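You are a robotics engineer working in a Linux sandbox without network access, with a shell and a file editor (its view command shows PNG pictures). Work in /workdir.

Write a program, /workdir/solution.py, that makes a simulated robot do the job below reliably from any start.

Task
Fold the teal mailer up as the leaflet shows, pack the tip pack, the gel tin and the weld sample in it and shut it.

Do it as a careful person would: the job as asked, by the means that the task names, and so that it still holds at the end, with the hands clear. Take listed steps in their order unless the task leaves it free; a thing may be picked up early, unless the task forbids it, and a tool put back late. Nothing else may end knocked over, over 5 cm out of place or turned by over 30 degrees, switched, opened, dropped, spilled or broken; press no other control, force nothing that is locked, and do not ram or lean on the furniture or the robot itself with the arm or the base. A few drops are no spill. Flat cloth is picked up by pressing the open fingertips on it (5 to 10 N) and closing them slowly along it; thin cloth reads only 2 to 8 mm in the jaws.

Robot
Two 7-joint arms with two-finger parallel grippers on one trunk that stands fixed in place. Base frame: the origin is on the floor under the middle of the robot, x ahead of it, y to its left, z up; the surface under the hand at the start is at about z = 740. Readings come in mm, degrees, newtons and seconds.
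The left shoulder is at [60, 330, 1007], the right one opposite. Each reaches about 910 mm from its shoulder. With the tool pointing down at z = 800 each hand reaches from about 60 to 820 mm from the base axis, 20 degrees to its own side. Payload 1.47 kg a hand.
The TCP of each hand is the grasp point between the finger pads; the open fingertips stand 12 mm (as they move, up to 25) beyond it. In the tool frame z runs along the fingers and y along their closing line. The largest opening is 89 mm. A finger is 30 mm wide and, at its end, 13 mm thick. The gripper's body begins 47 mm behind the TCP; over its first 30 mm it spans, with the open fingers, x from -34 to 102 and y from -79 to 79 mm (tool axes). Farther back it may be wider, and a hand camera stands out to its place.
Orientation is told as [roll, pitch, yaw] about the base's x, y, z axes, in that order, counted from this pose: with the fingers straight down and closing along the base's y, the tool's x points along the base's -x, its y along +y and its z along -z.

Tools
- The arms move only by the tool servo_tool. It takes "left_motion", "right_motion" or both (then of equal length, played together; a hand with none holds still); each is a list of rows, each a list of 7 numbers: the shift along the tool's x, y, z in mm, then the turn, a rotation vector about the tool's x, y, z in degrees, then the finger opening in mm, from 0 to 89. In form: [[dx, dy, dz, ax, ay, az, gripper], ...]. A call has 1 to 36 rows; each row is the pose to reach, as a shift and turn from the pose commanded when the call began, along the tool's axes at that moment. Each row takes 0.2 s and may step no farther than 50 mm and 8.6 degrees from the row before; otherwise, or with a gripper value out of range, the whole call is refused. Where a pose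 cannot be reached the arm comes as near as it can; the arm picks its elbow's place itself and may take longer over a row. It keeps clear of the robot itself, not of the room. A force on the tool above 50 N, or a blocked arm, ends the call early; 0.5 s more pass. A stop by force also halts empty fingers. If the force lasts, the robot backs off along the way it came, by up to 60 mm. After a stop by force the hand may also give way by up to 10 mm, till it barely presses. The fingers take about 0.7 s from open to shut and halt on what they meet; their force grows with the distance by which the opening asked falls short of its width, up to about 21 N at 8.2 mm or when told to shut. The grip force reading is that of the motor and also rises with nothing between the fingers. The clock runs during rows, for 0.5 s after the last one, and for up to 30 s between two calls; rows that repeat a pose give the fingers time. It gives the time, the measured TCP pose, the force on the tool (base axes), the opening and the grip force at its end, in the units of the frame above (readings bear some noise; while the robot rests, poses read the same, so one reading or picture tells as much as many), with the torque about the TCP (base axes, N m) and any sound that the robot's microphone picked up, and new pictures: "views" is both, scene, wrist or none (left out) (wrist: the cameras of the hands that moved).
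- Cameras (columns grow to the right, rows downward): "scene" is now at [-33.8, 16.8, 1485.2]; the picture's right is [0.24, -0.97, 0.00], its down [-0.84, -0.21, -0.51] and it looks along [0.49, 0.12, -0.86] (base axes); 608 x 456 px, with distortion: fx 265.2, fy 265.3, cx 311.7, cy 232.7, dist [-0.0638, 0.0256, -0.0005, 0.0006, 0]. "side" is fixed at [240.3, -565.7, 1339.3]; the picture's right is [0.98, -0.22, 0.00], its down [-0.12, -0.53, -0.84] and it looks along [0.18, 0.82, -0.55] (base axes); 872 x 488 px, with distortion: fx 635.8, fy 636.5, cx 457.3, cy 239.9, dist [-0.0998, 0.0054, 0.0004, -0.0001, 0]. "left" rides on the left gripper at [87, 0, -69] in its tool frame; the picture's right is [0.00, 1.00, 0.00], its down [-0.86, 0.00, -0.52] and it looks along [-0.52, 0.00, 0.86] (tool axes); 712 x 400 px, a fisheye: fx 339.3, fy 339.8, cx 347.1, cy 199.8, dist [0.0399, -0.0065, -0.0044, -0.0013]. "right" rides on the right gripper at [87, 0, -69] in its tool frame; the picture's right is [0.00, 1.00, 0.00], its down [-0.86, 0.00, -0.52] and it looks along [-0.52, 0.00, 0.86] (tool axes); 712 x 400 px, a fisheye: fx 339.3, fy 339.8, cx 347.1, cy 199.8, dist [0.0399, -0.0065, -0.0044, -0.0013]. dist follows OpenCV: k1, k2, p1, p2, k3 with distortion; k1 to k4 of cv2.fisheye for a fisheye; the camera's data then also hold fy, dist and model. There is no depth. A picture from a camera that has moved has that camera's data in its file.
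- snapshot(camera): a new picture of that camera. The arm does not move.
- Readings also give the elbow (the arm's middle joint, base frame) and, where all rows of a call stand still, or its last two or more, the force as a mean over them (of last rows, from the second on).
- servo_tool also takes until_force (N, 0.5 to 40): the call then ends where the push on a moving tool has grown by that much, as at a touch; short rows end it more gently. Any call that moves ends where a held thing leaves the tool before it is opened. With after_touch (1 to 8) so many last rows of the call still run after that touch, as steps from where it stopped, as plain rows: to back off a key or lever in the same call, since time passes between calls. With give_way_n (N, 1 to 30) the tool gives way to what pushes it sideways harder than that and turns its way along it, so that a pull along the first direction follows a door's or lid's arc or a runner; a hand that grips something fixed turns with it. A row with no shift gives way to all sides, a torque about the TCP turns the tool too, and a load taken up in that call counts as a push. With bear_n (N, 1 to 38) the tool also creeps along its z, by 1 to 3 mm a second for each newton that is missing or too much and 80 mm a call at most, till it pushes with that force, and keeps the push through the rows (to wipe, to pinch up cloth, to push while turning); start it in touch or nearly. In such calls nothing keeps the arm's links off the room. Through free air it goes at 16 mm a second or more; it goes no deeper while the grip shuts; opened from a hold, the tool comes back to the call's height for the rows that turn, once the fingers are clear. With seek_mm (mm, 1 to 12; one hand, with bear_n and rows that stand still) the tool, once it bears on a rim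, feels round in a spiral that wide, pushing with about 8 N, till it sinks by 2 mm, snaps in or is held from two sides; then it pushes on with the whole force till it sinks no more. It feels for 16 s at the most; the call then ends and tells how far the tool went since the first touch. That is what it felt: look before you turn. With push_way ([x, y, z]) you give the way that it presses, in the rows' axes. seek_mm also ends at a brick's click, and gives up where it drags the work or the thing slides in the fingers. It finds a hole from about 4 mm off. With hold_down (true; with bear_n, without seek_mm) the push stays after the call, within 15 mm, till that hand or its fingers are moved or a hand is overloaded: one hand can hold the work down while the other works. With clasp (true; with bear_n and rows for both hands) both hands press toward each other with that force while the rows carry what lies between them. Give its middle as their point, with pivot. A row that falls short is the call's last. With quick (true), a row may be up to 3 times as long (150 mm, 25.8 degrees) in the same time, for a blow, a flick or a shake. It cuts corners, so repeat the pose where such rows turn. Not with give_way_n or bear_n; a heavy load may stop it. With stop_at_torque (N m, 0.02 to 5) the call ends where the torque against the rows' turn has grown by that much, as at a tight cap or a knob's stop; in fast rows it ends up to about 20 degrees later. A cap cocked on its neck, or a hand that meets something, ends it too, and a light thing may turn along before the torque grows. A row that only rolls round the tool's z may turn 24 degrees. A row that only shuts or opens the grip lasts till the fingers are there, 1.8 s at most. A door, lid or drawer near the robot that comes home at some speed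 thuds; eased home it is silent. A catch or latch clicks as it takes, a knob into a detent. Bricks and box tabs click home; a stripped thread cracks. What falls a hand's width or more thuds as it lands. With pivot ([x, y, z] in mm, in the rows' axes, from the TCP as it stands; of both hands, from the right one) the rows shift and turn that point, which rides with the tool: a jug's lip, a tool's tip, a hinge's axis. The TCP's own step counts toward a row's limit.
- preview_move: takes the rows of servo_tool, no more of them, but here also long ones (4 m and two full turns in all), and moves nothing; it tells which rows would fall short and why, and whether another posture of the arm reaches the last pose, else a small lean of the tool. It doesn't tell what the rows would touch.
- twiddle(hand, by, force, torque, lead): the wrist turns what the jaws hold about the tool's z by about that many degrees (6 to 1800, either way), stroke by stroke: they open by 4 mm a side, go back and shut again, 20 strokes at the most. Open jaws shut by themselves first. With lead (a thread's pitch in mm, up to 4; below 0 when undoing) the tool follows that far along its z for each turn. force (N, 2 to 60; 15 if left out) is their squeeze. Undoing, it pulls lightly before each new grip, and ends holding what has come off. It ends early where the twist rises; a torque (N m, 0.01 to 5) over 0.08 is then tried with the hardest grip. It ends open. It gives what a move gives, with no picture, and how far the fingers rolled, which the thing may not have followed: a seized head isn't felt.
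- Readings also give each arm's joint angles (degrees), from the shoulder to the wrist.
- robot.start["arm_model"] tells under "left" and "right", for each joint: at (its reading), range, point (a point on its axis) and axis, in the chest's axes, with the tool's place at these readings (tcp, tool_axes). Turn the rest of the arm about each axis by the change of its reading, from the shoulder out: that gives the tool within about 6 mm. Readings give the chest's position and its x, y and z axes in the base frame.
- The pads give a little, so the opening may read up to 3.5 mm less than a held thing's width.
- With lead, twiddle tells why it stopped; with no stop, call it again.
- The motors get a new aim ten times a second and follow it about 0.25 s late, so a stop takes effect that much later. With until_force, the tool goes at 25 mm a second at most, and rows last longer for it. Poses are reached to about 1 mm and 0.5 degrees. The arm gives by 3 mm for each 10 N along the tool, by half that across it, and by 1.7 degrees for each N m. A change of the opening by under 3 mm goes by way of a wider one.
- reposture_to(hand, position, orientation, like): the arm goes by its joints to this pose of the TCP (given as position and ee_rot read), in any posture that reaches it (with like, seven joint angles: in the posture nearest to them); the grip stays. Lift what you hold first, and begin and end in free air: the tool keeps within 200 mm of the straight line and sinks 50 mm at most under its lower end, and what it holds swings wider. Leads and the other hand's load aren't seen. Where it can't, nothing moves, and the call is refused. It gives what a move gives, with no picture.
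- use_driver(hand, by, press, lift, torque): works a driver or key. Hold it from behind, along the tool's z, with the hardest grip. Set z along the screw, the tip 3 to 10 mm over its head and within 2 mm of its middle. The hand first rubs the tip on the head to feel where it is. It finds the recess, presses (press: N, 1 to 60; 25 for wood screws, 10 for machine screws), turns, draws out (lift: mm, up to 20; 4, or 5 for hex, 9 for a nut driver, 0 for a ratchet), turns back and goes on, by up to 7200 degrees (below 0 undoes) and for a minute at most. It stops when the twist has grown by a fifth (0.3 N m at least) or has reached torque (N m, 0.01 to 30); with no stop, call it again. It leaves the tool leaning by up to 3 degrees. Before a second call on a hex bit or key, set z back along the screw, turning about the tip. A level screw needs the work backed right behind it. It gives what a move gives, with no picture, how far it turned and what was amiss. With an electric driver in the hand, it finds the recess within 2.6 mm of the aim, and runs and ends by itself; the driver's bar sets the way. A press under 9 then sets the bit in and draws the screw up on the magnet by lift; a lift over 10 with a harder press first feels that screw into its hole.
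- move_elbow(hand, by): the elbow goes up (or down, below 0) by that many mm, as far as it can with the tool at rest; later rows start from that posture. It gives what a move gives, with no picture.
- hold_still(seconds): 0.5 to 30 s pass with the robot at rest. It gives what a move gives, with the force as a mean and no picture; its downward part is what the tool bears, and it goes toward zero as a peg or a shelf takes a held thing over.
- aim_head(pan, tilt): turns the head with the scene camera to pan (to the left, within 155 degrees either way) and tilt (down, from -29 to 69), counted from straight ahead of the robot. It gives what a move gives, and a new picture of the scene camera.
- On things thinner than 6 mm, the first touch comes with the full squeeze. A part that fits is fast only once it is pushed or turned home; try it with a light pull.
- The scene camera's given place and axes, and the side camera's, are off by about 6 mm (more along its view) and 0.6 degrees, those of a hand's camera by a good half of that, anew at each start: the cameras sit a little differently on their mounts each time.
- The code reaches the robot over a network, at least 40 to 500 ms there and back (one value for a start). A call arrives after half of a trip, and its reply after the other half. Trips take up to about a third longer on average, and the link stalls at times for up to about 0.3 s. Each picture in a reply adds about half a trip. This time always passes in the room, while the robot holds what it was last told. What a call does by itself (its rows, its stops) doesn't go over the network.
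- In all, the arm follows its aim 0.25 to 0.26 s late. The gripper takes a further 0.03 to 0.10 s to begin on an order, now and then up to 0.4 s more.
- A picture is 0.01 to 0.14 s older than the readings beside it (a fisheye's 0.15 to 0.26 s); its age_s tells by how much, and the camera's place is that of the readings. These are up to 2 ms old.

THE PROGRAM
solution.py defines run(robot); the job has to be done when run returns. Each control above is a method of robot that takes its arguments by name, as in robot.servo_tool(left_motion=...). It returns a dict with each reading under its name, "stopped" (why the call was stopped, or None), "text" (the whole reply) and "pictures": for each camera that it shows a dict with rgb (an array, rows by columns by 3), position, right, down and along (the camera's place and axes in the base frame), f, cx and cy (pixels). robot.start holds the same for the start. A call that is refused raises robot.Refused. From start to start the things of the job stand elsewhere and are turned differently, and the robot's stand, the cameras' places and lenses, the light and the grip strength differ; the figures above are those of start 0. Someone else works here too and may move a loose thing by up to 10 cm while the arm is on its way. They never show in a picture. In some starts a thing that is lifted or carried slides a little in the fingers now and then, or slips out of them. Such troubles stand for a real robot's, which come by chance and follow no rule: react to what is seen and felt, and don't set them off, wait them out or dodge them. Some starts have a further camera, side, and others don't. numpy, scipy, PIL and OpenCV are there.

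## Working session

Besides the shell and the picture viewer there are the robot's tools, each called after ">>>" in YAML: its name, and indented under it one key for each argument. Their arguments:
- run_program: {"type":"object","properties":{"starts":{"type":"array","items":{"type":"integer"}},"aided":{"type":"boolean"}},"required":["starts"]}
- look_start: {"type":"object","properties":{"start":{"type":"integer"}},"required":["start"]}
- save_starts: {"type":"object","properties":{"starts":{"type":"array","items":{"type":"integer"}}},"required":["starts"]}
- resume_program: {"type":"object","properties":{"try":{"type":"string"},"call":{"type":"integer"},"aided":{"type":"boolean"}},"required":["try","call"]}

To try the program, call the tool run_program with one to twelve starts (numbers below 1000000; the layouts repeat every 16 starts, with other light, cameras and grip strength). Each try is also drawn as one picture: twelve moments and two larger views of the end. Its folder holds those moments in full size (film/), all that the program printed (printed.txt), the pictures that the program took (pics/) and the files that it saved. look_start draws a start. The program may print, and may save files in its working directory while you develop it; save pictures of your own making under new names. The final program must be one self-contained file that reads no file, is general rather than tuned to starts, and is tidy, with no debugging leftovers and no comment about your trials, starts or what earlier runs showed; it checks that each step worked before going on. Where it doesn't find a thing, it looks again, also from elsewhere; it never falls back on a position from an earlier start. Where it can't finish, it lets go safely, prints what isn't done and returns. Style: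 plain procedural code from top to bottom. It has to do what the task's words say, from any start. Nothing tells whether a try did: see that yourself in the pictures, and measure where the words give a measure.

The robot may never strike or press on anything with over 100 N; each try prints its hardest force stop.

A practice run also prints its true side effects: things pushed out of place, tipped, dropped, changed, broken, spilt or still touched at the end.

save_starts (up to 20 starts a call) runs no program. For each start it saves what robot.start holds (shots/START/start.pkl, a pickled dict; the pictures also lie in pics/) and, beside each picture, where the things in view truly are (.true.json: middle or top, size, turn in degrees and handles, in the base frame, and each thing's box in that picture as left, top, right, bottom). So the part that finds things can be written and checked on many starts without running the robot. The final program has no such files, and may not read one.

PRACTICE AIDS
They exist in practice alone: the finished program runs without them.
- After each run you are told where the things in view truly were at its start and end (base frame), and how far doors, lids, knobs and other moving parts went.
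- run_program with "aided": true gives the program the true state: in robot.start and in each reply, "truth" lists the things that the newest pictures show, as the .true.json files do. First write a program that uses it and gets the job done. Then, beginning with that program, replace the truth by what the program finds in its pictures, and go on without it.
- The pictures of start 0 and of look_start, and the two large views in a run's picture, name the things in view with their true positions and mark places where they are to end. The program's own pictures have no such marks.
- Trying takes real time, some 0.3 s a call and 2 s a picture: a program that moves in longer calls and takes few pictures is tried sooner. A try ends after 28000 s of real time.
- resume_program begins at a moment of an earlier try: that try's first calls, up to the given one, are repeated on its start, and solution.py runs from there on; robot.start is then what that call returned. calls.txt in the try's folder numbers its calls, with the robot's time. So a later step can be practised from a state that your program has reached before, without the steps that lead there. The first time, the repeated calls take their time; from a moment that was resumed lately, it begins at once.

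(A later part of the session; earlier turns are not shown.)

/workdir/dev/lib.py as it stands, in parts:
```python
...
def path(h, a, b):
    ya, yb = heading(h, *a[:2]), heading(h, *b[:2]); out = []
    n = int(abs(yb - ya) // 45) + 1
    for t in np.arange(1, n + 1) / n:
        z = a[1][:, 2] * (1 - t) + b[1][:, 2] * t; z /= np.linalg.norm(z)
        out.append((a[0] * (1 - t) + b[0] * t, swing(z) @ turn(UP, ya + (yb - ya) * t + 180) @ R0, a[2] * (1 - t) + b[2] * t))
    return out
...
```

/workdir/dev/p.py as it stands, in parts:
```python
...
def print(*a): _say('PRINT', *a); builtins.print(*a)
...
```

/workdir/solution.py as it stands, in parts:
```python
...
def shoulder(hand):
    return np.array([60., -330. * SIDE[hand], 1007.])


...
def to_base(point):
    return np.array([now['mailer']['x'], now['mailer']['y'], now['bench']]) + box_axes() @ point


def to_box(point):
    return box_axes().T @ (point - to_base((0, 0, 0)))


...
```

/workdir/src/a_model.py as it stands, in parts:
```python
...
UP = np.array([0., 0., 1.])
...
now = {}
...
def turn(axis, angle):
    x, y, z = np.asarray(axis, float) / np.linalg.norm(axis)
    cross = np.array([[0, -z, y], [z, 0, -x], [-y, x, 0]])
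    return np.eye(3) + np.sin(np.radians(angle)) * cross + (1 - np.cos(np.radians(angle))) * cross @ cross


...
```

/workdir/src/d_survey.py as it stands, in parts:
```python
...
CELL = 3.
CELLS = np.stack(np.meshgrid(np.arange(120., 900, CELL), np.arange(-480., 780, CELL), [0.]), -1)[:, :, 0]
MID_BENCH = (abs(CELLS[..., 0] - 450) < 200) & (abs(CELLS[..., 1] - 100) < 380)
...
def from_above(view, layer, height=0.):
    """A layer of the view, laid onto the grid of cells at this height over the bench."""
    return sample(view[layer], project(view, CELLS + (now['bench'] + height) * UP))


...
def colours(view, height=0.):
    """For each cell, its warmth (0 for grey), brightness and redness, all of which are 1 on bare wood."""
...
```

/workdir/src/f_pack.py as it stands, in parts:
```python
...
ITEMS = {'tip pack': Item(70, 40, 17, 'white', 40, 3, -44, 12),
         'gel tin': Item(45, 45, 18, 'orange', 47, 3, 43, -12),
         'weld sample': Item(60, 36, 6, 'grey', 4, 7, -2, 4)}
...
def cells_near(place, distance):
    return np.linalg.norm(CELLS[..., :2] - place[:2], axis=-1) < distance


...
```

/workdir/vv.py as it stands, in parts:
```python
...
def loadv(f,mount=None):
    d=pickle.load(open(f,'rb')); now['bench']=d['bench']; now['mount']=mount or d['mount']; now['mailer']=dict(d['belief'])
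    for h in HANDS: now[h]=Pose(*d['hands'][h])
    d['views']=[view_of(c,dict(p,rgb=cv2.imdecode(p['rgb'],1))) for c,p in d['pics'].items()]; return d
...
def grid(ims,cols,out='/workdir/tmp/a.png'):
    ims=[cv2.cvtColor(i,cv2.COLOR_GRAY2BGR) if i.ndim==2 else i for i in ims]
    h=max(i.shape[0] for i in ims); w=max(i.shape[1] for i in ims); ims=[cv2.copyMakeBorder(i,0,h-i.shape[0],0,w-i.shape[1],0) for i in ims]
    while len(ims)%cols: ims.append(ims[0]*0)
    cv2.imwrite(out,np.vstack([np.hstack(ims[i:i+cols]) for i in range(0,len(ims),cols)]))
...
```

```bash
cd /workdir && cat mk && ls . dev 2>/dev/null | head -60 && cat > tmp/t1.py <<'E'
import sys; sys.path.insert(0,'/workdir')
from vv import *
ims=[]
for f in ['v1023','v1025','v1028']:
    d=loadv(glob.glob('/workdir/runs/067_start116/'+f+'*')[0]); v=d['views'][0]
    w,b,r=colours(v,18); c=np.array(d['truth']['gel tin']['centre']); m=cells_near(c,25)
    bare = MID_BENCH & (from_above(v, 'teal', 18) < -0.3)
    print(bare.sum(), np.median(w[m]),np.median(b[m]),np.median(r[m]), np.median(from_above(v,'smooth',18)[bare],0), np.median(from_above(v,'smooth',18)[m],0))
    ims.append(v['rgb'][:,:,::-1])
grid(ims,2)
E
python3 tmp/t1.py
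```

```text
#!/bin/bash
cd /workdir; cat src/*.py "${@/#/dev/}" > solution.py; python3 -m py_compile solution.py
.:
__pycache__
dev
ed.py
ev.py
evi.py
fake.py
keep
kin.py
lay.py
lg
lg2
mk
mk.sh
off.py
pics
rep.py
rs
runs
sheet.py
shots
show.py
solution.py
src
start0
t1.py
t2.py
t3.py
t4.py
tmp
tools.py
v.png
v1.py
v2.py
vv.py

dev:
aid.py
e1.py
e10.py
e11.py
e12.py
e13.py
e14.py
e15.py
e16.py
e2.py
e3.py
e4.py
e5.py
e6.py
e7.py
e8.py
e9.py
g.py
lib.py
m.py
p.py
s1.py
s2.py
3062 3.4342144 0.7009779 1.9908541 [158.4 120.1  86.8] [154.8  82.4  18.8]
3157 3.5839381 0.64573383 1.838964 [149.2 112.1  80.4] [137.8  70.3  13.8]
2697 2.763996 0.5241923 1.4345632 [141.7 106.6  75.6] [102.6  53.   15.9]
```

View /workdir/tmp/a.png

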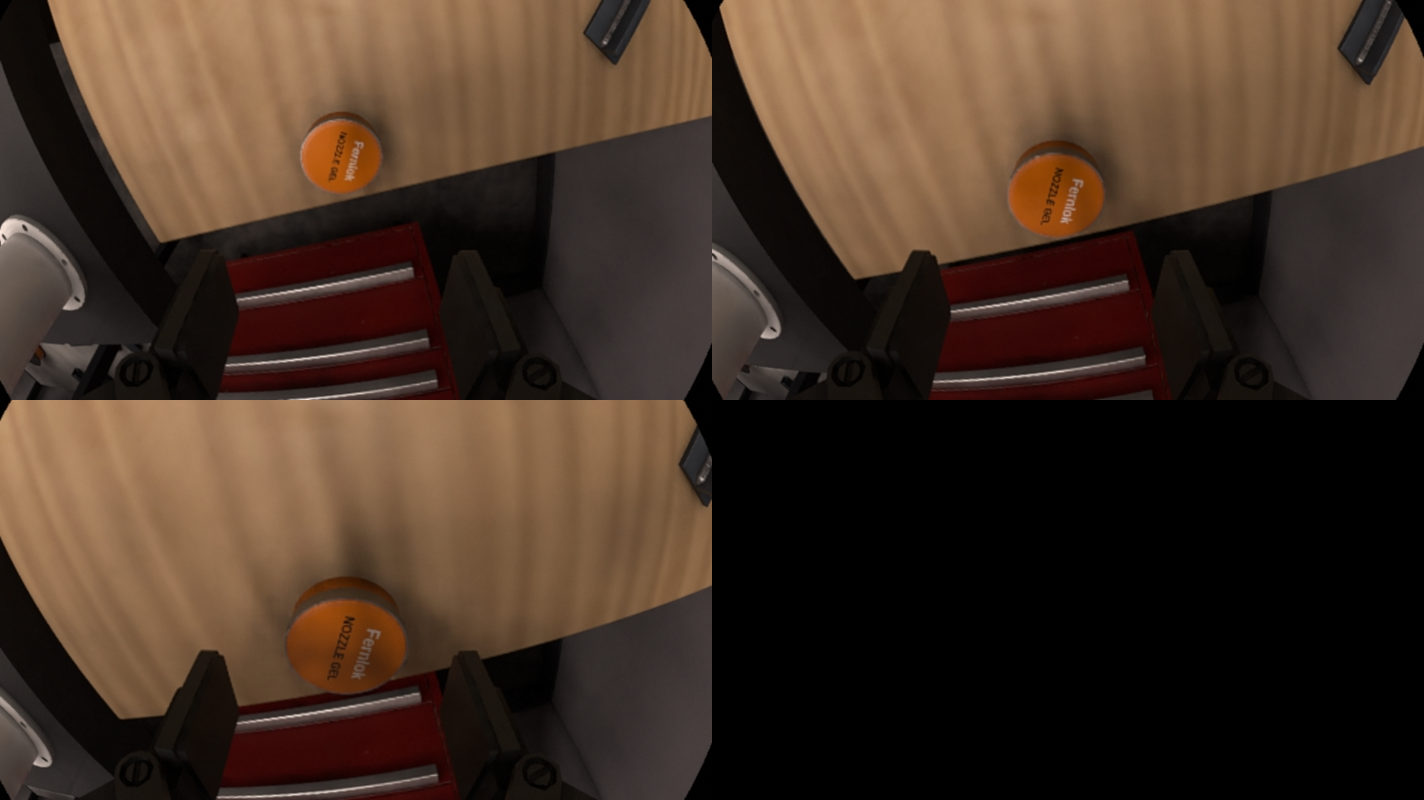

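```bash
cd /workdir && time python3 evi.py '06[4-7]:*' 2>&1 | cut -c1-200 | tail -50
```

```text
('gel tin', 'close', np.False_) 108 min [ 0.21  0.06 -2.92 -2.99  0.  ] med [0.89 0.09 1.3  0.89 0.  ] max [0.99 0.21 9.21 3.46 0.  ]
('gel tin', 'right', np.False_) 2 min [  0.21   0.07 -21.01  -1.89   0.  ] med [ 0.5   0.08 -8.51  0.07  0.  ] max [0.78 0.08 3.99 2.02 0.  ]
('gel tin', 'scene', np.False_) 86 min [ 0.59  0.04 -4.   -3.    0.  ] med [0.9 0.1 0.  2.  0. ] max [0.98 0.19 4.   4.99 0.  ]
('tip pack', 'close', np.False_) 102 min [ 0.65  0.24 -2.83 -1.22 -3.  ] med [0.89 0.35 1.4  0.79 0.  ] max [0.97 0.4  6.31 3.15 2.  ]
('tip pack', 'right', np.False_) 1 min [ 0.9   0.33 -1.01 -0.99 -1.  ] med [ 0.9   0.33 -1.01 -0.99 -1.  ] max [ 0.9   0.33 -1.01 -0.99 -1.  ]
('tip pack', 'scene', np.False_) 43 min [ 0.76  0.26 -4.   -2.   -3.  ] med [0.87 0.33 0.   1.99 0.  ] max [0.94 0.37 5.   4.   3.  ]
('weld sample', 'close', np.False_) 89 min [  0.27   0.24 -12.8  -40.02 -68.  ] med [0.93 0.31 0.31 0.84 0.  ] max [0.98 0.42 3.59 2.85 5.  ]
('weld sample', 'right', np.False_) 1 min [ 0.89  0.42  2.98  3.02 -1.  ] med [ 0.89  0.42  2.98  3.02 -1.  ] max [ 0.89  0.42  2.98  3.02 -1.  ]
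('weld sample', 'scene', np.False_) 79 min [  0.44   0.25  -2.    -1.   -56.  ] med [ 0.87  0.28 -0.    1.    0.  ] max [ 0.97  0.32 11.    6.    2.  ]
('gel tin', 'right') [  0.21   0.07 -21.01  -1.89   0.  ] ('064_start68/v0943_par', array([ 417., -267.,    0.]))
('gel tin', 'close') [0.46 0.08 2.79 2.28 0.  ] ('066_start100/v0941_sp', array([ 429., -276.,    0.]))
('gel tin', 'close') [0.32 0.07 8.76 2.87 0.  ] ('066_start100/v0944_sp', array([ 429., -276.,    0.]))
('gel tin', 'close') [0.47 0.08 5.76 2.61 0.  ] ('066_start100/v0950_sp', array([ 435., -285.,    0.]))
('gel tin', 'close') [0.25 0.07 8.75 2.91 0.  ] ('066_start100/v0953_sp', array([ 426., -273.,    0.]))
('gel tin', 'close') [0.47 0.08 2.78 2.3  0.  ] ('066_start100/v0958_sp', array([ 429., -276.,    0.]))
('weld sample', 'scene') [  0.44   0.3   11.     6.   -56.  ] ('067_start104/v1076_sp', array([423., -60.,  54.]))
('weld sample', 'close') [  0.37   0.29 -10.3   -3.85 -38.  ] ('067_start104/v1086_sp', array([426., -63.,  63.]))
('weld sample', 'close') [  0.28   0.24  -9.62 -22.81 -68.  ] ('067_start104/v1089_sp', array([423., -63.,  57.]))
('gel tin', 'close') [ 0.47  0.21 -2.92  2.11  0.  ] ('067_start104/v1091_sp', array([474., -24.,   0.]))
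('weld sample', 'close') [  0.27   0.27 -12.8  -40.02 -17.  ] ('067_start104/v1091_sp', array([414., -60.,  30.]))
('gel tin', 'close') [ 0.21  0.06  5.53 -2.53  0.  ] ('067_start116/v1028_sp', array([ 405., -264.,    0.]))
('gel tin', 'close') [0.24 0.06 6.31 0.39 0.  ] ('067_start116/v1069_sp', array([ 402., -264.,    0.]))
('gel tin', 'close') [ 0.21  0.06  9.21 -0.38  0.  ] ('067_start116/v1111_sp', array([ 405., -264.,    0.]))
('gel tin', 'close') [0.24 0.06 6.31 0.41 0.  ] ('067_start116/v1154_sp', array([ 402., -264.,    0.]))
real	8m3.968s
user	15m13.442s
sys	0m30.579s
```

```bash
cd /workdir && for s in 121 123 124; do echo "#### $s"; W=140 ./lg2 67 $s "checkpoint fold_side_right" "checkpoint pack_weld" | grep -E "item|PRINT|let_go|checkpoint|g 0\.|gf" | grep -v "travel<" | cut -c1-130; done
```

```text
#### 121
== checkpoint fold_side_R 924.6 real 1653 err [0.2 1.8 -0.2] {L bk ear:-7, R fr ear:-6, R bk ear:-10, R top:-7, R inner:8}
 item tip pack scene [279. -51. 9.] ([280.0, -48.0, 748.0], 10.0, 0) score 0.86
 item tip pack R [279. -48. 9.] ([280.0, -48.0, 748.0], 10.0, 0) score 0.92
 item tip pack R [276. -48. 12.] ([280.0, -48.0, 748.0], 10.0, 0) score 0.88
 item tip pack R [360. -27. 15.] ([360.0, -26.0, 748.0], 16.0, 0) score 0.76
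PRINT Trouble with packing the tip pack:the tip pack has moved.
964 let_go r [300 -3 40] F [0 0 0] g 78.2 e0.0 
965 let_go r [300 -2 101] F [0 1 0] g 78.2 e1.3 
 item tip pack scene [360. -27. 15.] ([360.0, -26.0, 748.0], 16.0, 0) score 0.88
 item tip pack R [357. -27. 15.] ([360.0, -26.0, 748.0], 16.0, 0) score 0.92
 item tip pack R [357. -27. 15.] ([360.0, -26.0, 748.0], 16.0, 0) score 0.83
 item tip pack R [357. -27. 15.] ([360.0, -26.0, 748.0], 16.0, 0) score 0.78
1018 pick<pack r [251 65 2] F [0 0 0] g 40.0 gf26 e1.8 
1020 pick<pack r [253 66 85] F [-1 -1 -1] g 40.0 gf27 e2.1 
1021 lay_in<pack r [253 67 85] F [0 -1 -1] g 40.0 gf26 e2.0 
1034 lay_in<pack r [-43 -2 11] F [0 0 -1] g 40.0 gf26 e1.6 
== checkpoint pack_tippack 1044.6 real 1880 err [0.2 1. -0.1] {L fr ear:-7, L bk ear:-9, R fr ear:-8, R bk ear:-11, R top:-8, R in
 item gel tin scene [333. -123. 0.] ([336.0, -122.0, 749.0], -141.0, 0) score 0.96
 item gel tin R [336. -123. 0.] ([336.0, -122.0, 749.0], -141.0, 0) score 0.94
 item gel tin R [336. -120. 0.] ([336.0, -122.0, 749.0], -141.0, 0) score 0.87
 item gel tin R [339. -120. 0.] ([336.0, -122.0, 749.0], -141.0, 0) score 0.75
1074 pick<pack r [347 81 2] F [0 -1 1] g 46.5 gf24 e0.4 
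1075 pick<pack r [347 80 87] F [0 0 -1] g 46.5 gf24 e0.9 
1076 lay_in<pack r [347 80 87] F [1 0 0] g 46.5 gf25 e0.9 
1093 lay_in<pack r [42 -2 11] F [-1 0 0] g 46.5 gf24 e1.1 
== checkpoint pack_geltin 1105.0 real 1984 err [0.3 0.9 -0.1] {L fr ear:-7, L bk ear:-9, R fr ear:-8, R bk ear:-11, R top:-10, R i
 item weld sample scene [522. -72. 132.] ([524.0, -73.0, 749.0], -49.0, 0) score 0.83
 item weld sample R [525. -72. 132.] ([524.0, -73.0, 749.0], -49.0, 0) score 0.94
 item weld sample R [525. -72. 132.] ([524.0, -73.0, 749.0], -49.0, 0) score 0.94
 item weld sample R [525. -72. 132.] ([524.0, -73.0, 749.0], -49.0, 0) score 0.91
1151 pick<pack r [242 241 8] F [1 1 1] g 4.1 gf4 e0.7 
1153 pick<pack r [241 242 92] F [0 0 -1] g 4.1 gf4 e0.8 
1154 lay_in<pack r [249 241 92] F [0 0 -2] g 4.1 gf4 e0.9 
PRINT Trouble with packing the weld sample:the weld sample is not in the fingers.
1158 let_go r [249 -7 90] F [0 1 0] g 12.1 e0.5 
1159 let_go r [250 -7 150] F [0 0 -1] g 12.1 e1.6 
 item weld sample scene [444. -57. 156.] ([446.0, -58.0, 749.0], -21.0, 0) score 0.85
 item weld sample R [447. -57. 159.] ([446.0, -58.0, 749.0], -21.0, 0) score 0.95
 item weld sample R [447. -57. 159.] ([446.0, -58.0, 749.0], -21.0, 0) score 0.93
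 item weld sample R [447. -57. 159.] ([446.0, -58.0, 749.0], -21.0, 0) score 0.92
1237 pick<pack r [253 163 8] F [0 0 1] g 3.8 gf5 e0.9 
1239 pick<pack r [254 161 93] F [0 0 -1] g 3.8 gf5 e1.7 
1240 lay_in<pack r [254 161 93] F [0 -1 -1] g 3.8 gf6 e1.6 
1253 lay_in<pack r [-1 -1 14] F [0 1 1] g 3.8 gf6 e0.5 
== checkpoint pack_weldsample 1263.7 real 2203 err [0.5 0.9 -0.1] {L fr ear:-8, L bk ear:-10, R fr ear:-9, R bk ear:-12, R top:-12
#### 123
== checkpoint fold_side_R 863.9 real 1603 err [-0.6 1.4 -0.4] {L bk ear:-8, R bk ear:-9}
 item tip pack scene [252. -189. 6.] ([251.0, -191.0, 748.0], -174.0, 0) score 0.90
 item tip pack R [252. -189. 6.] ([251.0, -191.0, 748.0], -174.0, 0) score 0.82
 item tip pack R [252. -189. 6.] ([251.0, -191.0, 748.0], -174.0, 0) score 0.80
 item tip pack R [252. -189. 6.] ([251.0, -191.0, 748.0], -174.0, 0) score 0.75
905 pick<pack r [460 -11 3] F [0 -1 0] g 40.4 gf26 e0.5 
907 pick<pack r [460 -12 87] F [0 0 0] g 40.4 gf26 e0.3 
908 lay_in<pack r [460 -12 87] F [0 1 -1] g 40.4 gf26 e0.3 
923 lay_in<pack r [-42 1 12] F [0 0 0] g 40.4 gf26 e2.1 
== checkpoint pack_tippack 932.9 real 1701 err [0. 0.7 -0.3] {L bk ear:-9, R bk ear:-10}
 item gel tin scene [351. -123. 0.] ([353.0, -122.0, 749.0], 15.0, 0) score 0.96
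 item gel tin R [354. -120. 0.] ([353.0, -122.0, 749.0], 15.0, 0) score 0.92
 item gel tin R [354. -120. 0.] ([353.0, -122.0, 749.0], 15.0, 0) score 0.86
 item gel tin R [426. -75. 0.] ([428.0, -75.0, 749.0], 13.0, 0) score 0.81
PRINT Trouble with packing the gel tin:the gel tin has moved.
957 let_go r [365 68 42] F [0 1 0] g 84.9 e0.2 
958 let_go r [366 68 103] F [0 0 0] g 84.9 e0.7 
 item gel tin scene [426. -75. 0.] ([428.0, -75.0, 749.0], 13.0, 0) score 0.95
 item gel tin R [429. -75. 0.] ([428.0, -75.0, 749.0], 13.0, 0) score 0.94
 item gel tin R [429. -75. 0.] ([428.0, -75.0, 749.0], 13.0, 0) score 0.89
 item gel tin R [429. -72. 0.] ([428.0, -75.0, 749.0], 13.0, 0) score 0.71
1000 pick<pack r [299 126 2] F [0 0 0] g 46.9 gf28 e0.9 
1001 pick<pack r [300 126 87] F [0 1 0] g 46.9 gf27 e0.4 
1002 lay_in<pack r [299 126 87] F [0 0 0] g 46.9 gf28 e0.6 
1018 lay_in<pack r [42 0 12] F [0 0 -1] g 46.9 gf28 e0.9 
== checkpoint pack_geltin 1028.0 real 1845 err [0.7 0.1 -0.3] {L fr ear:-6, L bk ear:-10, R fr ear:-6, R bk ear:-10, R inner:6}
 item weld sample scene [273. -75. 39.] ([273.0, -77.0, 749.0], -141.0, 0) score 0.95
 item weld sample R [273. -75. 39.] ([273.0, -77.0, 749.0], -141.0, 0) score 0.94
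 item weld sample R [273. -78. 39.] ([273.0, -77.0, 749.0], -141.0, 0) score 0.91
 item weld sample R [276. -75. 39.] ([273.0, -77.0, 749.0], -141.0, 0) score 0.90
1065 pick<pack r [342 -20 8] F [0 0 0] g 4.1 gf5 e0.8 
1066 pick<pack r [342 -20 93] F [-1 1 -2] g 4.1 gf6 e0.8 
1067 lay_in<pack r [342 -19 93] F [-1 0 -2] g 4.1 gf5 e0.9 
1083 lay_in<pack r [-2 0 14] F [1 0 0] g 4.1 gf5 e1.5 
== checkpoint pack_weldsample 1092.7 real 1962 err [-0.1 0.8 -0.3] {L fr ear:-7, L bk ear:-10, R fr ear:-7, R bk ear:-11}
#### 124
== checkpoint fold_side_R 1086.7 real 1917 err [-0.6 1.2 0.2] {L bk ear:-7, R bk ear:-8}
 item tip pack scene [285. -99. 174.] ([287.0, -97.0, 748.0], -6.0, 0) score 0.90
 item tip pack R [282. -96. 174.] ([287.0, -97.0, 748.0], -6.0, 0) score 0.94
 item tip pack R [282. -96. 174.] ([287.0, -97.0, 748.0], -6.0, 0) score 0.91
 item tip pack R [282. -96. 174.] ([287.0, -97.0, 748.0], -6.0, 0) score 0.83
1135 pick<pack r [349 25 3] F [0 0 1] g 40.0 gf26 e0.4 
1139 pick<pack r [350 24 87] F [1 0 1] g 0.0 gf22 e0.9 
1139 pick<pack r [350 24 87] F [1 0 1] g 0.0 gf22 e0.9 
PRINT Trouble with packing the tip pack:the tip pack is not in the fingers.
1140 let_go r [350 24 86] F [-1 0 1] g 12.3 e0.1 
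1142 let_go r [350 24 148] F [0 0 0] g 12.3 e1.7 
 item tip pack scene [276. -96. 159.] ([278.0, -94.0, 748.0], -21.0, 0) score 0.91
 item tip pack R [276. -93. 159.] ([278.0, -94.0, 748.0], -21.0, 0) score 0.94
 item tip pack R [273. -93. 159.] ([278.0, -94.0, 748.0], -21.0, 0) score 0.88
 item tip pack R [321. -75. 153.] ([330.0, -74.0, 748.0], -16.0, 0) score 0.53
PRINT Trouble with packing the tip pack:the tip pack has moved.
1198 let_go r [348 12 42] F [0 0 0] g 78.1 e0.1 
1200 let_go r [350 12 102] F [0 -1 -1] g 78.1 e1.6 
 item tip pack scene [327. -75. 162.] ([330.0, -74.0, 748.0], -16.0, 0) score 0.93
 item tip pack R [327. -72. 165.] ([330.0, -74.0, 748.0], -16.0, 0) score 0.94
 item tip pack R [327. -72. 165.] ([330.0, -74.0, 748.0], -16.0, 0) score 0.89
 item tip pack R [324. -72. 165.] ([330.0, -74.0, 748.0], -16.0, 0) score 0.82
1260 pick<pack r [311 52 3] F [0 1 -1] g 40.1 gf26 e1.2 
1262 pick<pack r [311 52 88] F [0 0 0] g 40.1 gf27 e1.3 
1264 lay_in<pack r [311 53 88] F [-1 0 -1] g 40.1 gf27 e1.1 
1280 lay_in<pack r [-43 -1 13] F [0 1 -1] g 40.1 gf26 e1.3 
== checkpoint pack_tippack 1292.5 real 2236 err [-0.1 0.7 0.2] {L fr ear:-6, L bk ear:-9, R fr ear:-7, R bk ear:-9, R top:-6}
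 item gel tin scene [441. -78. 0.] ([444.0, -77.0, 749.0], -74.0, 0) score 0.90
 item gel tin R [444. -78. 0.] ([444.0, -77.0, 749.0], -74.0, 0) score 0.97
 item gel tin R [444. -75. 0.] ([444.0, -77.0, 749.0], -74.0, 0) score 0.95
 item gel tin R [444. -75. 0.] ([444.0, -77.0, 749.0], -74.0, 0) score 0.89
1329 pick<pack r [275 170 2] F [-1 0 0] g 46.8 gf28 e1.2 
1331 pick<pack r [275 169 87] F [0 0 0] g 46.8 gf28 e0.9 
1332 lay_in<pack r [275 169 87] F [0 1 -1] g 46.8 gf28 e0.6 
1352 lay_in<pack r [42 -1 11] F [0 -1 0] g 46.8 gf28 e0.5 
== checkpoint pack_geltin 1364.6 real 2328 err [-0. 0.4 0.2] {L fr ear:-7, L bk ear:-9, R fr ear:-8, R bk ear:-10, R top:-7}
 item weld sample scene [543. -192. 177.] ([545.0, -191.0, 749.0], 178.0, 0) score 0.82
 item weld sample R [546. -192. 177.] ([545.0, -191.0, 749.0], 178.0, 0) score 0.97
 item weld sample R [546. -192. 177.] ([545.0, -191.0, 749.0], 178.0, 0) score 0.93
 item weld sample R [546. -192. 177.] ([545.0, -191.0, 749.0], 178.0, 0) score 0.91
1408 pick<pack r [349 305 8] F [1 -1 3] g 4.3 gf5 e1.5 
1411 pick<pack r [350 305 92] F [1 -1 1] g 0.1 gf23 e0.5 
1411 pick<pack r [350 305 92] F [1 -1 1] g 0.1 gf23 e0.5 
PRINT Trouble with packing the weld sample:the weld sample is not in the fingers.
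1413 let_go r [350 304 91] F [-1 1 0] g 12.0 e0.2 
1415 let_go r [350 304 151] F [0 0 -1] g 12.0 e0.3 
 item weld sample scene [543. -192. 174.] ([545.0, -190.0, 749.0], 177.0, 0) score 0.84
 item weld sample R [543. -189. 177.] ([545.0, -190.0, 749.0], 177.0, 0) score 0.94
 item weld sample R [543. -189. 177.] ([545.0, -190.0, 749.0], 177.0, 0) score 0.93
 item weld sample R [543. -189. 177.] ([545.0, -190.0, 749.0], 177.0, 0) score 0.92
1471 pick<pack r [348 299 8] F [1 0 2] g 4.1 gf26 e0.7 
1473 pick<pack r [348 299 92] F [0 1 -1] g 4.1 gf26 e0.2 
1474 lay_in<pack r [348 299 92] F [0 -1 0] g 4.1 gf26 e0.4 
1491 lay_in<pack r [-4 0 14] F [0 0 -1] g 4.1 gf26 e2.4 
== checkpoint pack_weldsample 1504.0 real 2514 err [-1. -0. 0.3] {L fr ear:-8, L bk ear:-9, R fr ear:-9, R bk ear:-12, R top:-8}
```

```bash
cd /workdir && for s in 104 114; do echo "#### $s"; W=140 ./lg2 67 $s "checkpoint fold_side_right" "checkpoint pack_weld" | grep -E "item|PRINT|let_go|checkpoint|g 0\.|gf" | grep -v "travel<" | cut -c1-110; done
```

```text
#### 104
== checkpoint fold_side_R 913.2 real 1661 err [-0.9 1.3 -0.2] {L bk ear:-9, R bk ear:-9, R top:-7, R inner:7}
 item tip pack scene [621. 99. 42.] ([623.0, 97.0, 748.0], 41.0, 0) score 0.80
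 item tip pack R [621. 96. 42.] ([623.0, 97.0, 748.0], 41.0, 0) score 0.92
 item tip pack R [621. 96. 42.] ([623.0, 97.0, 748.0], 41.0, 0) score 0.89
 item tip pack R [621. 96. 42.] ([623.0, 97.0, 748.0], 41.0, 0) score 0.86
955 pick<pack r [130 273 5] F [1 0 0] g 39.9 gf22 e1.5 
957 pick<pack r [130 274 90] F [0 0 -1] g 39.9 gf22 e2.3 
959 lay_in<pack r [246 274 90] F [0 0 -2] g 39.9 gf22 e1.9 
975 lay_in<pack r [-41 0 25] F [0 1 0] g 39.9 gf22 e0.0 stopped in row 17 (R hand): changed by as much as was 
== checkpoint pack_tippack 986.9 real 1758 err [-0.6 0.7 0.7] {L bk ear:-9, R bk ear:-9, R top:-8, R inner:7}
 item gel tin scene [639. -57. 0.] ([642.0, -60.0, 749.0], -180.0, 0) score 0.68
 item gel tin R [639. -60. 0.] ([642.0, -60.0, 749.0], -180.0, 0) score 0.91
 item gel tin R [642. -60. 0.] ([642.0, -60.0, 749.0], -180.0, 0) score 0.80
 item gel tin R [642. -60. 0.] ([642.0, -60.0, 749.0], -180.0, 0) score 0.58
1016 pick<pack r [277 324 1] F [0 1 1] g 46.4 gf24 e1.3 
1018 pick<pack r [277 324 87] F [0 0 0] g 46.4 gf23 e1.6 
1018 lay_in<pack r [277 323 87] F [-1 -1 0] g 46.4 gf22 e1.5 
PRINT Trouble with packing the gel tin:the gel tin is not in the fingers.
1024 let_go r [250 -10 89] F [0 -1 0] g 12.1 e0.1 
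1025 let_go r [250 -11 148] F [1 0 0] g 12.1 e1.7 
 item gel tin scene [450. 3. 0.] ([447.0, -1.0, 759.0], -126.0, 27) score 0.59
 item gel tin R [450. 0. 0.] ([447.0, -1.0, 759.0], -126.0, 27) score 0.59
 item gel tin R [447. -3. 0.] ([447.0, -1.0, 759.0], -126.0, 27) score 0.60
 item gel tin R [450. -3. 0.] ([447.0, -1.0, 759.0], -126.0, 27) score 0.47
1097 pick<pack r [261 124 1] F [0 -1 -1] g 48.6 gf22 e0.9 
1098 pick<pack r [262 124 88] F [0 0 0] g 48.6 gf22 e1.6 
1099 lay_in<pack r [262 124 87] F [-1 1 0] g 48.6 gf22 e1.2 
1115 lay_in<pack r [43 -2 11] F [0 0 0] g 48.0 gf20 e1.3 
== checkpoint pack_geltin 1125.8 real 1981 err [-0.7 0.2 0.8] {L fr ear:-7, L bk ear:-9, R fr ear:-6, R bk ear
 item weld sample scene [447. -33. 48.] ([448.0, -34.0, 749.0], -133.0, 0) score 0.95
 item weld sample R [447. -36. 48.] ([448.0, -34.0, 749.0], -133.0, 0) score 0.95
 item weld sample R [447. -36. 48.] ([448.0, -34.0, 749.0], -133.0, 0) score 0.94
 item weld sample R [447. -33. 48.] ([448.0, -34.0, 749.0], -133.0, 0) score 0.92
1165 pick<pack r [292 128 8] F [0 0 0] g 3.9 gf3 e1.1 
1166 pick<pack r [294 127 93] F [1 1 -2] g 3.9 gf3 e2.2 
1167 lay_in<pack r [293 127 93] F [0 0 -1] g 3.9 gf2 e1.8 
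1183 lay_in<pack r [-1 -1 13] F [0 0 0] g 3.9 gf3 e0.8 
== checkpoint pack_weldsample 1193.6 real 2106 err [-1.1 0.6 0.7] {L fr ear:-7, L bk ear:-9, R fr ear:-7, R bk
#### 114
== checkpoint fold_side_R 953.5 real 1703 err [0.8 1.9 -0.2] {L bk ear:-8, R bk ear:-7, R top:-7, R inner:9}
 item tip pack scene [438. -156. 6.] ([440.0, -152.0, 748.0], 7.0, 0) score 0.85
 item tip pack R [441. -153. 6.] ([440.0, -152.0, 748.0], 7.0, 0) score 0.89
 item tip pack R [441. -153. 6.] ([440.0, -152.0, 748.0], 7.0, 0) score 0.88
 item tip pack R [441. -153. 6.] ([440.0, -152.0, 748.0], 7.0, 0) score 0.82
996 pick<pack r [370 177 3] F [0 0 1] g 39.8 gf20 e0.9 
997 pick<pack r [370 178 87] F [0 1 -1] g 39.8 gf20 e0.8 
998 lay_in<pack r [370 178 87] F [-1 0 0] g 39.8 gf20 e0.5 
1016 lay_in<pack r [-44 1 16] F [0 0 0] g 39.8 gf19 e0.0 stopped in row 18 (R hand): changed by as much as was
== checkpoint pack_tippack 1027.4 real 1815 err [0. 0. 0.1] {L bk ear:-8, R bk ear:-7, R top:-7, R inner:9}
 item gel tin scene [531. -39. 0.] ([531.0, -38.0, 749.0], 91.0, 0) score 0.76
 item gel tin R [531. -39. 0.] ([531.0, -38.0, 749.0], 91.0, 0) score 0.93
 item gel tin R [531. -39. 0.] ([531.0, -38.0, 749.0], 91.0, 0) score 0.88
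 item gel tin R [531. -36. 0.] ([531.0, -38.0, 749.0], 91.0, 0) score 0.79
1058 pick<pack r [232 228 1] F [0 0 0] g 46.3 gf21 e0.8 
1060 pick<pack r [231 229 86] F [0 -1 -1] g 46.3 gf21 e0.5 
1061 lay_in<pack r [250 229 87] F [-1 1 0] g 46.3 gf20 e0.9 
PRINT Trouble with packing the gel tin:the gel tin is not in the fingers.
1066 let_go r [250 -10 89] F [0 0 1] g 12.0 e0.2 
1068 let_go r [251 -10 150] F [-1 0 0] g 12.0 e1.0 
 item gel tin scene [381. -15. 0.] ([382.0, -15.0, 749.0], 130.0, 0) score 0.97
 item gel tin R [384. -15. 0.] ([382.0, -15.0, 749.0], 130.0, 0) score 0.95
 item gel tin R [381. -15. 0.] ([382.0, -15.0, 749.0], 130.0, 0) score 0.91
 item gel tin R [381. -15. 0.] ([382.0, -15.0, 749.0], 130.0, 0) score 0.78
1141 pick<pack r [255 78 2] F [0 -1 0] g 46.9 gf20 e0.7 
1143 pick<pack r [255 77 87] F [0 0 0] g 46.9 gf21 e1.0 
1144 lay_in<pack r [255 78 87] F [0 1 0] g 46.9 gf21 e0.6 
1162 lay_in<pack r [41 -1 11] F [0 1 -1] g 46.9 gf21 e1.1 
== checkpoint pack_geltin 1173.1 real 2056 err [0.1 -0.2 0.1] {L bk ear:-9, R fr ear:-7, R bk ear:-8, R top:-8
 item weld sample scene [264. -150. 102.] ([264.0, -149.0, 749.0], 100.0, 0) score 0.95
 item weld sample R [264. -150. 99.] ([264.0, -149.0, 749.0], 100.0, 0) score 0.94
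 item weld sample R [264. -150. 99.] ([264.0, -149.0, 749.0], 100.0, 0) score 0.93
 item weld sample R [264. -147. 99.] ([264.0, -149.0, 749.0], 100.0, 0) score 0.91
1209 pick<pack r [415 5 8] F [0 -1 1] g 3.8 gf19 e1.3 
1211 pick<pack r [416 3 93] F [0 0 -1] g 3.8 gf20 e1.5 
1212 lay_in<pack r [416 4 93] F [-1 0 -1] g 3.8 gf18 e1.1 
1228 lay_in<pack r [-1 0 14] F [2 -1 3] g 3.8 gf19 e0.8 
== checkpoint pack_weldsample 1239.3 real 2161 err [0.1 -0.3 0.1] {L fr ear:-7, L bk ear:-9, R fr ear:-7, R bk
```

```bash
cd /workdir && for r in 66 67; do for d in runs/0${r}_start*; do s=${d##*start}; echo -n "$s: "; W=140 ./lg2 $r $s "checkpoint pack_gel" "checkpoint pack_weld" | grep -E "pick<pack.*gf" | sed -E 's/.*(g [0-9.]+ gf[0-9]+).*/\1/' | tr '\n' '|'; echo; done; done; grep -n "def grip" -A12 src/c_arms.py; grep -n "def play" -A50 src/c_arms.py
```

```text
100: g 4.1 gf4|g 4.1 gf4|
101: g 4.0 gf4|g 4.0 gf4|
102: g 4.0 gf3|g 4.0 gf4|
103: g 4.0 gf4|g 4.0 gf4|
104: 
106: g 4.2 gf4|g 4.2 gf4|
108: g 4.1 gf4|g 4.1 gf3|
109: g 4.0 gf22|g 4.0 gf22|
111: g 3.8 gf3|g 3.8 gf3|
96: g 3.9 gf26|g 3.9 gf26|
97: g 4.0 gf4|g 4.0 gf4|
99: g 4.2 gf4|g 4.2 gf4|
104: g 3.9 gf3|g 3.9 gf3|
114: g 3.8 gf19|g 3.8 gf20|
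115: g 4.1 gf4|g 4.1 gf5|
116: 
117: g 3.8 gf5|g 3.8 gf5|
119: g 4.0 gf6|g 4.0 gf6|
120: g 4.0 gf7|g 4.0 gf6|
121: g 4.1 gf4|g 4.1 gf4|g 3.8 gf5|g 3.8 gf5|
123: g 4.1 gf5|g 4.1 gf6|
124: g 4.3 gf5|g 0.1 gf23|g 0.1 gf23|g 4.1 gf26|g 4.1 gf26|
125: g 4.1 gf4|g 4.1 gf4|
126: g 4.2 gf3|g 4.2 gf2|
74:def grip(hand, *openings):
75-    move(hand, *(now[hand]._replace(opening=opening) for opening in openings))
76-
77-
78-def shifted(pose, shift, opening=None):
79-    """The pose moved along the mailer's axes."""
80-    return Pose(pose.tcp + box_axes() @ shift, pose.axes, pose.opening if opening is None else opening)
81-
82-
83-def nudge(hand, *shifts, **options):
84-    return move(hand, *(shifted(now[hand], shift) for shift in shifts), **options)
85-
86-
35:def play(ways, step=40., spin=8., **options):
36-    """Take the hands through their lists of poses together, in rows of at most step mm and spin degrees."""
37-    rows = {hand: [now[hand]] for hand in ways}
38-    for goals in zip(*ways.values()):
39-        legs = [(rows[hand][-1], goal) for hand, goal in zip(ways, goals)]
40-        count = max(max(np.linalg.norm(b.tcp - a.tcp) / step, np.linalg.norm(turn_between(a, b)) / spin) for a, b in legs)
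41-        count = max(1, int(np.ceil(count - 1e-6)))
42-        for hand, (a, b) in zip(ways, legs):
43-            for t in np.arange(1, count + 1) / count:
44-                turned = Rotation.from_rotvec(t * turn_between(a, b), degrees=True).as_matrix()
45-                rows[hand].append(Pose(a.tcp + t * (b.tcp - a.tcp), a.axes @ turned, a.opening + t * (b.opening - a.opening)))
46-    for first in range(1, len(rows[hand]), 36):
47-        parts = {hand: rows[hand][first:first + 36] for hand in ways}
48-        motions = {hand + '_motion': [[*(now[hand].axes.T @ (row.tcp - now[hand].tcp)).tolist(),
49-                                       *turn_between(now[hand], row).tolist(), float(np.clip(row.opening, 0, 89))]
50-                                      for row in part] for hand, part in parts.items()}
51-        reply = note(now['robot'].servo_tool(**motions, **options))
52-        stop, short = reply['stopped'], 'out of reach' in reply['text']
53-        for hand, part in parts.items():
54-            now[hand] = part[-1]
55-            if stop or short:
56-                now[hand] = measured(hand)
57-                miss = np.linalg.norm(now[hand].tcp - part[-1].tcp) + np.linalg.norm(turn_between(now[hand], part[-1]))
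58-                if not stop and miss > 12:
59-                    raise OutOfReach(f'the {hand} hand cannot reach its place')
60-        if stop and 'held thing' in stop:
61-            row = int(re.search(r'row (\d+)', stop).group(1))
62-            return play({hand: rows[hand][min(first + row, len(rows[hand]) - 1):] for hand in ways}, 48, 8.4, **options)
63-        if stop:
64-            require('as much as was asked' in stop, stop)
65-            return True
66-    return False
67-
68-
69-def move(hand, *poses, **options):
70-    """Move one hand through the poses; tells whether an `until_force` touch ended the move."""
71-    return play({hand: poses}, **options)
72-
73-
74-def grip(hand, *openings):
75-    move(hand, *(now[hand]._replace(opening=opening) for opening in openings))
76-
77-
78-def shifted(pose, shift, opening=None):
79-    """The pose moved along the mailer's axes."""
80-    return Pose(pose.tcp + box_axes() @ shift, pose.axes, pose.opening if opening is None else opening)
81-
82-
83-def nudge(hand, *shifts, **options):
84-    return move(hand, *(shifted(now[hand], shift) for shift in shifts), **options)
85-
```

```bash
cd /workdir && cp -r src keep/src_067 && cat > tmp/t2.py <<'E'
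import os; os.environ['OMP_NUM_THREADS']=os.environ['OPENBLAS_NUM_THREADS']='1'
import sys; sys.path.insert(0,'/workdir')
from vv import *
import multiprocessing as mp
cv2.setNumThreads(1)
def maps(item,view):
    warmth, brightness, redness = colours(view, item.face_height)
    teal = from_above(view, 'teal', item.face_height) > 0.6
    grey = np.clip((0.62 - warmth) / 0.15, 0, 1) * (brightness > 0.2) * ~teal
    face = np.float32({'orange': np.clip(2 * redness - 1.8, 0, 1) * np.clip(2*warmth-3.4,0,1), 'grey': grey,
                           'white': grey * ((brightness > 0.95) | (warmth < -0.5))}[item.colour])
    bare = np.float32((warmth > 0.62) & (warmth < 1.5) | teal & cells_near(to_base((0, 0, 0)), 200))
    return face,bare
def scores(item,face,bare):
    offsets = CELL * np.stack(np.meshgrid(np.arange(-19, 20), np.arange(-19, 20), [0]), -1)[:, :, 0]
    S=[];Y=np.arange(0., 180, 6 if item.length > item.width else 180)
    for yaw in Y:
        along, across, _ = np.moveaxis(abs(offsets @ turn(UP, yaw)), -1, 0)
        outside = np.maximum(along - item.length / 2, across - item.width / 2)
        if item.length == item.width: outside = np.hypot(along, across) - item.width / 2
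        inside, ring = np.float32(np.clip([0.5 - outside / CELL, 2 - abs(outside - 11) / CELL], 0, 1))
        a=cv2.filter2D(face, -1, inside / inside.sum()); b=cv2.filter2D(bare, -1, ring / ring.sum()); c=1-cv2.filter2D(face, -1, ring / ring.sum())
        S.append([a*b*b,a*((b+c)/2)**2,a*b*c,a*c*c])
    S=np.array(S); return S.max(0),Y[S.argmax(0)]
def one(f):
    d=loadv(f); out=[]
    for v in d['views']:
        close=v['camera']=='right' and now['right'].tcp[2]<900
        for n,it in ITEMS.items():
            t=d['truth'].get(n)
            if not t: continue
            c=np.array(t['centre'],float); inbox=np.hypot(*to_box(c)[:2])<90
            if close and np.hypot(*(c-now['right'].tcp)[:2])>45: continue
            if inbox or (n=='weld sample' and 'tip pack' in d['truth'] and np.hypot(*to_box(np.array(d['truth']['tip pack']['centre']))[:2])>90): continue
            al=cells_near(c,130) if close else cells_near(shoulder('right'),800)
            al&=~cells_near(to_base((0,0,0)),90)
            S,Y=scores(it,*maps(it,v))
            for k in range(4):
                s=S[k]*al; p=CELLS.reshape(-1,3)[s.argmax()]; s2=s*~cells_near(c,70)
                e=now['right'].axes.T@[*(p[:2]-c[:2]),0]
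                out.append((n,'close' if close else v['camera'],k,s.max(),s2.max(),e[0],e[1],0 if n=='gel tin' else (Y[k].ravel()[s.argmax()]-t['yaw']+90)%180-90,f[14:35],CELLS.reshape(-1,3)[s2.argmax()][:2]))
    return out
if __name__=='__main__':
    fs=sorted(glob.glob('/workdir/runs/06[5-7]_*/v*_item*.pkl'))
    R=sum(mp.Pool(2).map(one,fs),[]); G={}; pickle.dump(R,open('/workdir/tmp/R.pkl','wb'))
    for r in R: G.setdefault(r[:3],[]).append(r)
    np.set_printoptions(precision=2)
    for k,rs in sorted(G.items()):
        a=np.array([r[3:8] for r in rs]); print(k,len(a),'min',a.min(0),'med',np.median(a,0),'max',a.max(0))
E
time python3 tmp/t2.py
```

```text
('gel tin', 'close', 0) 108 min [ 0.29  0.   -6.78 -2.53  0.  ] med [0.87 0.01 0.74 0.99 0.  ] max [0.92 0.23 8.76 3.87 0.  ]
('gel tin', 'close', 1) 108 min [ 0.37  0.   -9.59 -1.98  0.  ] med [0.87 0.01 0.52 0.99 0.  ] max [0.92 0.34 5.78 3.46 0.  ]
('gel tin', 'close', 2) 108 min [ 0.37  0.   -9.59 -1.98  0.  ] med [0.87 0.01 0.52 0.99 0.  ] max [0.92 0.33 5.78 3.46 0.  ]
('gel tin', 'close', 3) 108 min [ 0.46  0.   -9.59 -1.98  0.  ] med [0.88 0.01 0.   0.97 0.  ] max [0.93 0.62 4.12 2.82 0.  ]
('gel tin', 'scene', 0) 84 min [ 0.58  0.   -4.   -3.    0.  ] med [0.89 0.   0.   2.01 0.  ] max [0.97 0.06 4.   6.   0.  ]
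('gel tin', 'scene', 1) 84 min [ 0.76  0.   -4.   -3.    0.  ] med [0.92 0.   0.   2.   0.  ] max [0.98 0.17 4.   6.   0.  ]
('gel tin', 'scene', 2) 84 min [ 0.75  0.   -4.   -3.    0.  ] med [0.92 0.   0.   2.   0.  ] max [0.98 0.14 4.   6.   0.  ]
('gel tin', 'scene', 3) 84 min [ 0.89  0.   -3.03 -3.    0.  ] med [0.95 0.01 0.5  2.   0.  ] max [0.99 0.46 4.   6.   0.  ]
('tip pack', 'close', 0) 102 min [ 0.65  0.01 -2.83 -1.22 -4.  ] med [0.89 0.02 1.4  0.79 0.  ] max [0.97 0.19 6.31 3.15 4.  ]
('tip pack', 'close', 1) 102 min [ 0.65  0.01 -2.83 -1.22 -4.  ] med [0.89 0.03 1.19 0.84 0.  ] max [0.97 0.25 6.31 2.83 4.  ]
('tip pack', 'close', 2) 102 min [ 0.65  0.01 -2.83 -1.22 -4.  ] med [0.89 0.03 1.19 0.84 0.  ] max [0.97 0.24 6.31 2.83 4.  ]
('tip pack', 'close', 3) 102 min [ 0.66  0.02 -2.83 -1.22 -4.  ] med [0.89 0.05 0.94 0.79 0.  ] max [0.97 0.41 9.69 2.96 4.  ]
('tip pack', 'scene', 0) 42 min [ 0.76  0.14 -4.   -2.   -3.  ] med [0.86 0.19 0.   1.99 0.  ] max [0.93 0.22 5.   4.   3.  ]
('tip pack', 'scene', 1) 42 min [ 0.78  0.25 -4.   -2.   -4.  ] med [0.87 0.27 0.   1.   0.  ] max [0.94 0.31 5.   4.   3.  ]
('tip pack', 'scene', 2) 42 min [ 0.78  0.22 -4.   -2.   -4.  ] med [0.87 0.26 0.   1.   0.  ] max [0.94 0.3  5.   4.   3.  ]
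('tip pack', 'scene', 3) 42 min [  0.79   0.45  -5.    -4.01 -10.  ] med [ 0.89  0.52  0.    0.01 -0.5 ] max [0.97 0.8  5.   6.   7.  ]
('weld sample', 'close', 0) 89 min [  0.27   0.   -15.58 -40.02 -65.  ] med [0.93 0.2  0.4  0.88 1.  ] max [0.98 0.42 2.88 2.85 3.  ]
('weld sample', 'close', 1) 89 min [  0.31   0.   -12.8  -40.02 -71.  ] med [0.93 0.24 0.4  0.88 1.  ] max [0.98 0.51 2.88 2.85 3.  ]
('weld sample', 'close', 2) 89 min [  0.31   0.   -12.8  -40.02 -71.  ] med [0.93 0.24 0.4  0.88 1.  ] max [0.98 0.5  2.88 2.85 3.  ]
('weld sample', 'close', 3) 89 min [  0.37   0.   -16.66 -38.26 -71.  ] med [0.93 0.33 0.4  0.88 1.  ] max [0.98 0.81 2.88 2.85 3.  ]
('weld sample', 'scene', 0) 78 min [  0.44   0.2   -2.    -1.   -59.  ] med [ 0.87  0.25 -0.    1.    0.  ] max [ 0.97  0.28 11.    4.    3.  ]
('weld sample', 'scene', 1) 78 min [  0.52   0.24  -2.    -1.   -53.  ] med [ 0.87  0.36 -0.    1.    0.  ] max [ 0.97  0.39 11.    4.    3.  ]
('weld sample', 'scene', 2) 78 min [  0.52   0.23  -2.    -1.   -53.  ] med [ 0.87  0.34 -0.    1.    0.  ] max [ 0.97  0.38 11.    4.    3.  ]
('weld sample', 'scene', 3) 78 min [ 0.63  0.48 -2.   -1.   -7.  ] med [ 0.87  0.57 -0.    1.    0.  ] max [0.97 0.75 4.   4.   3.  ]
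real	4m5.354s
user	7m7.584s
sys	0m45.738s
```

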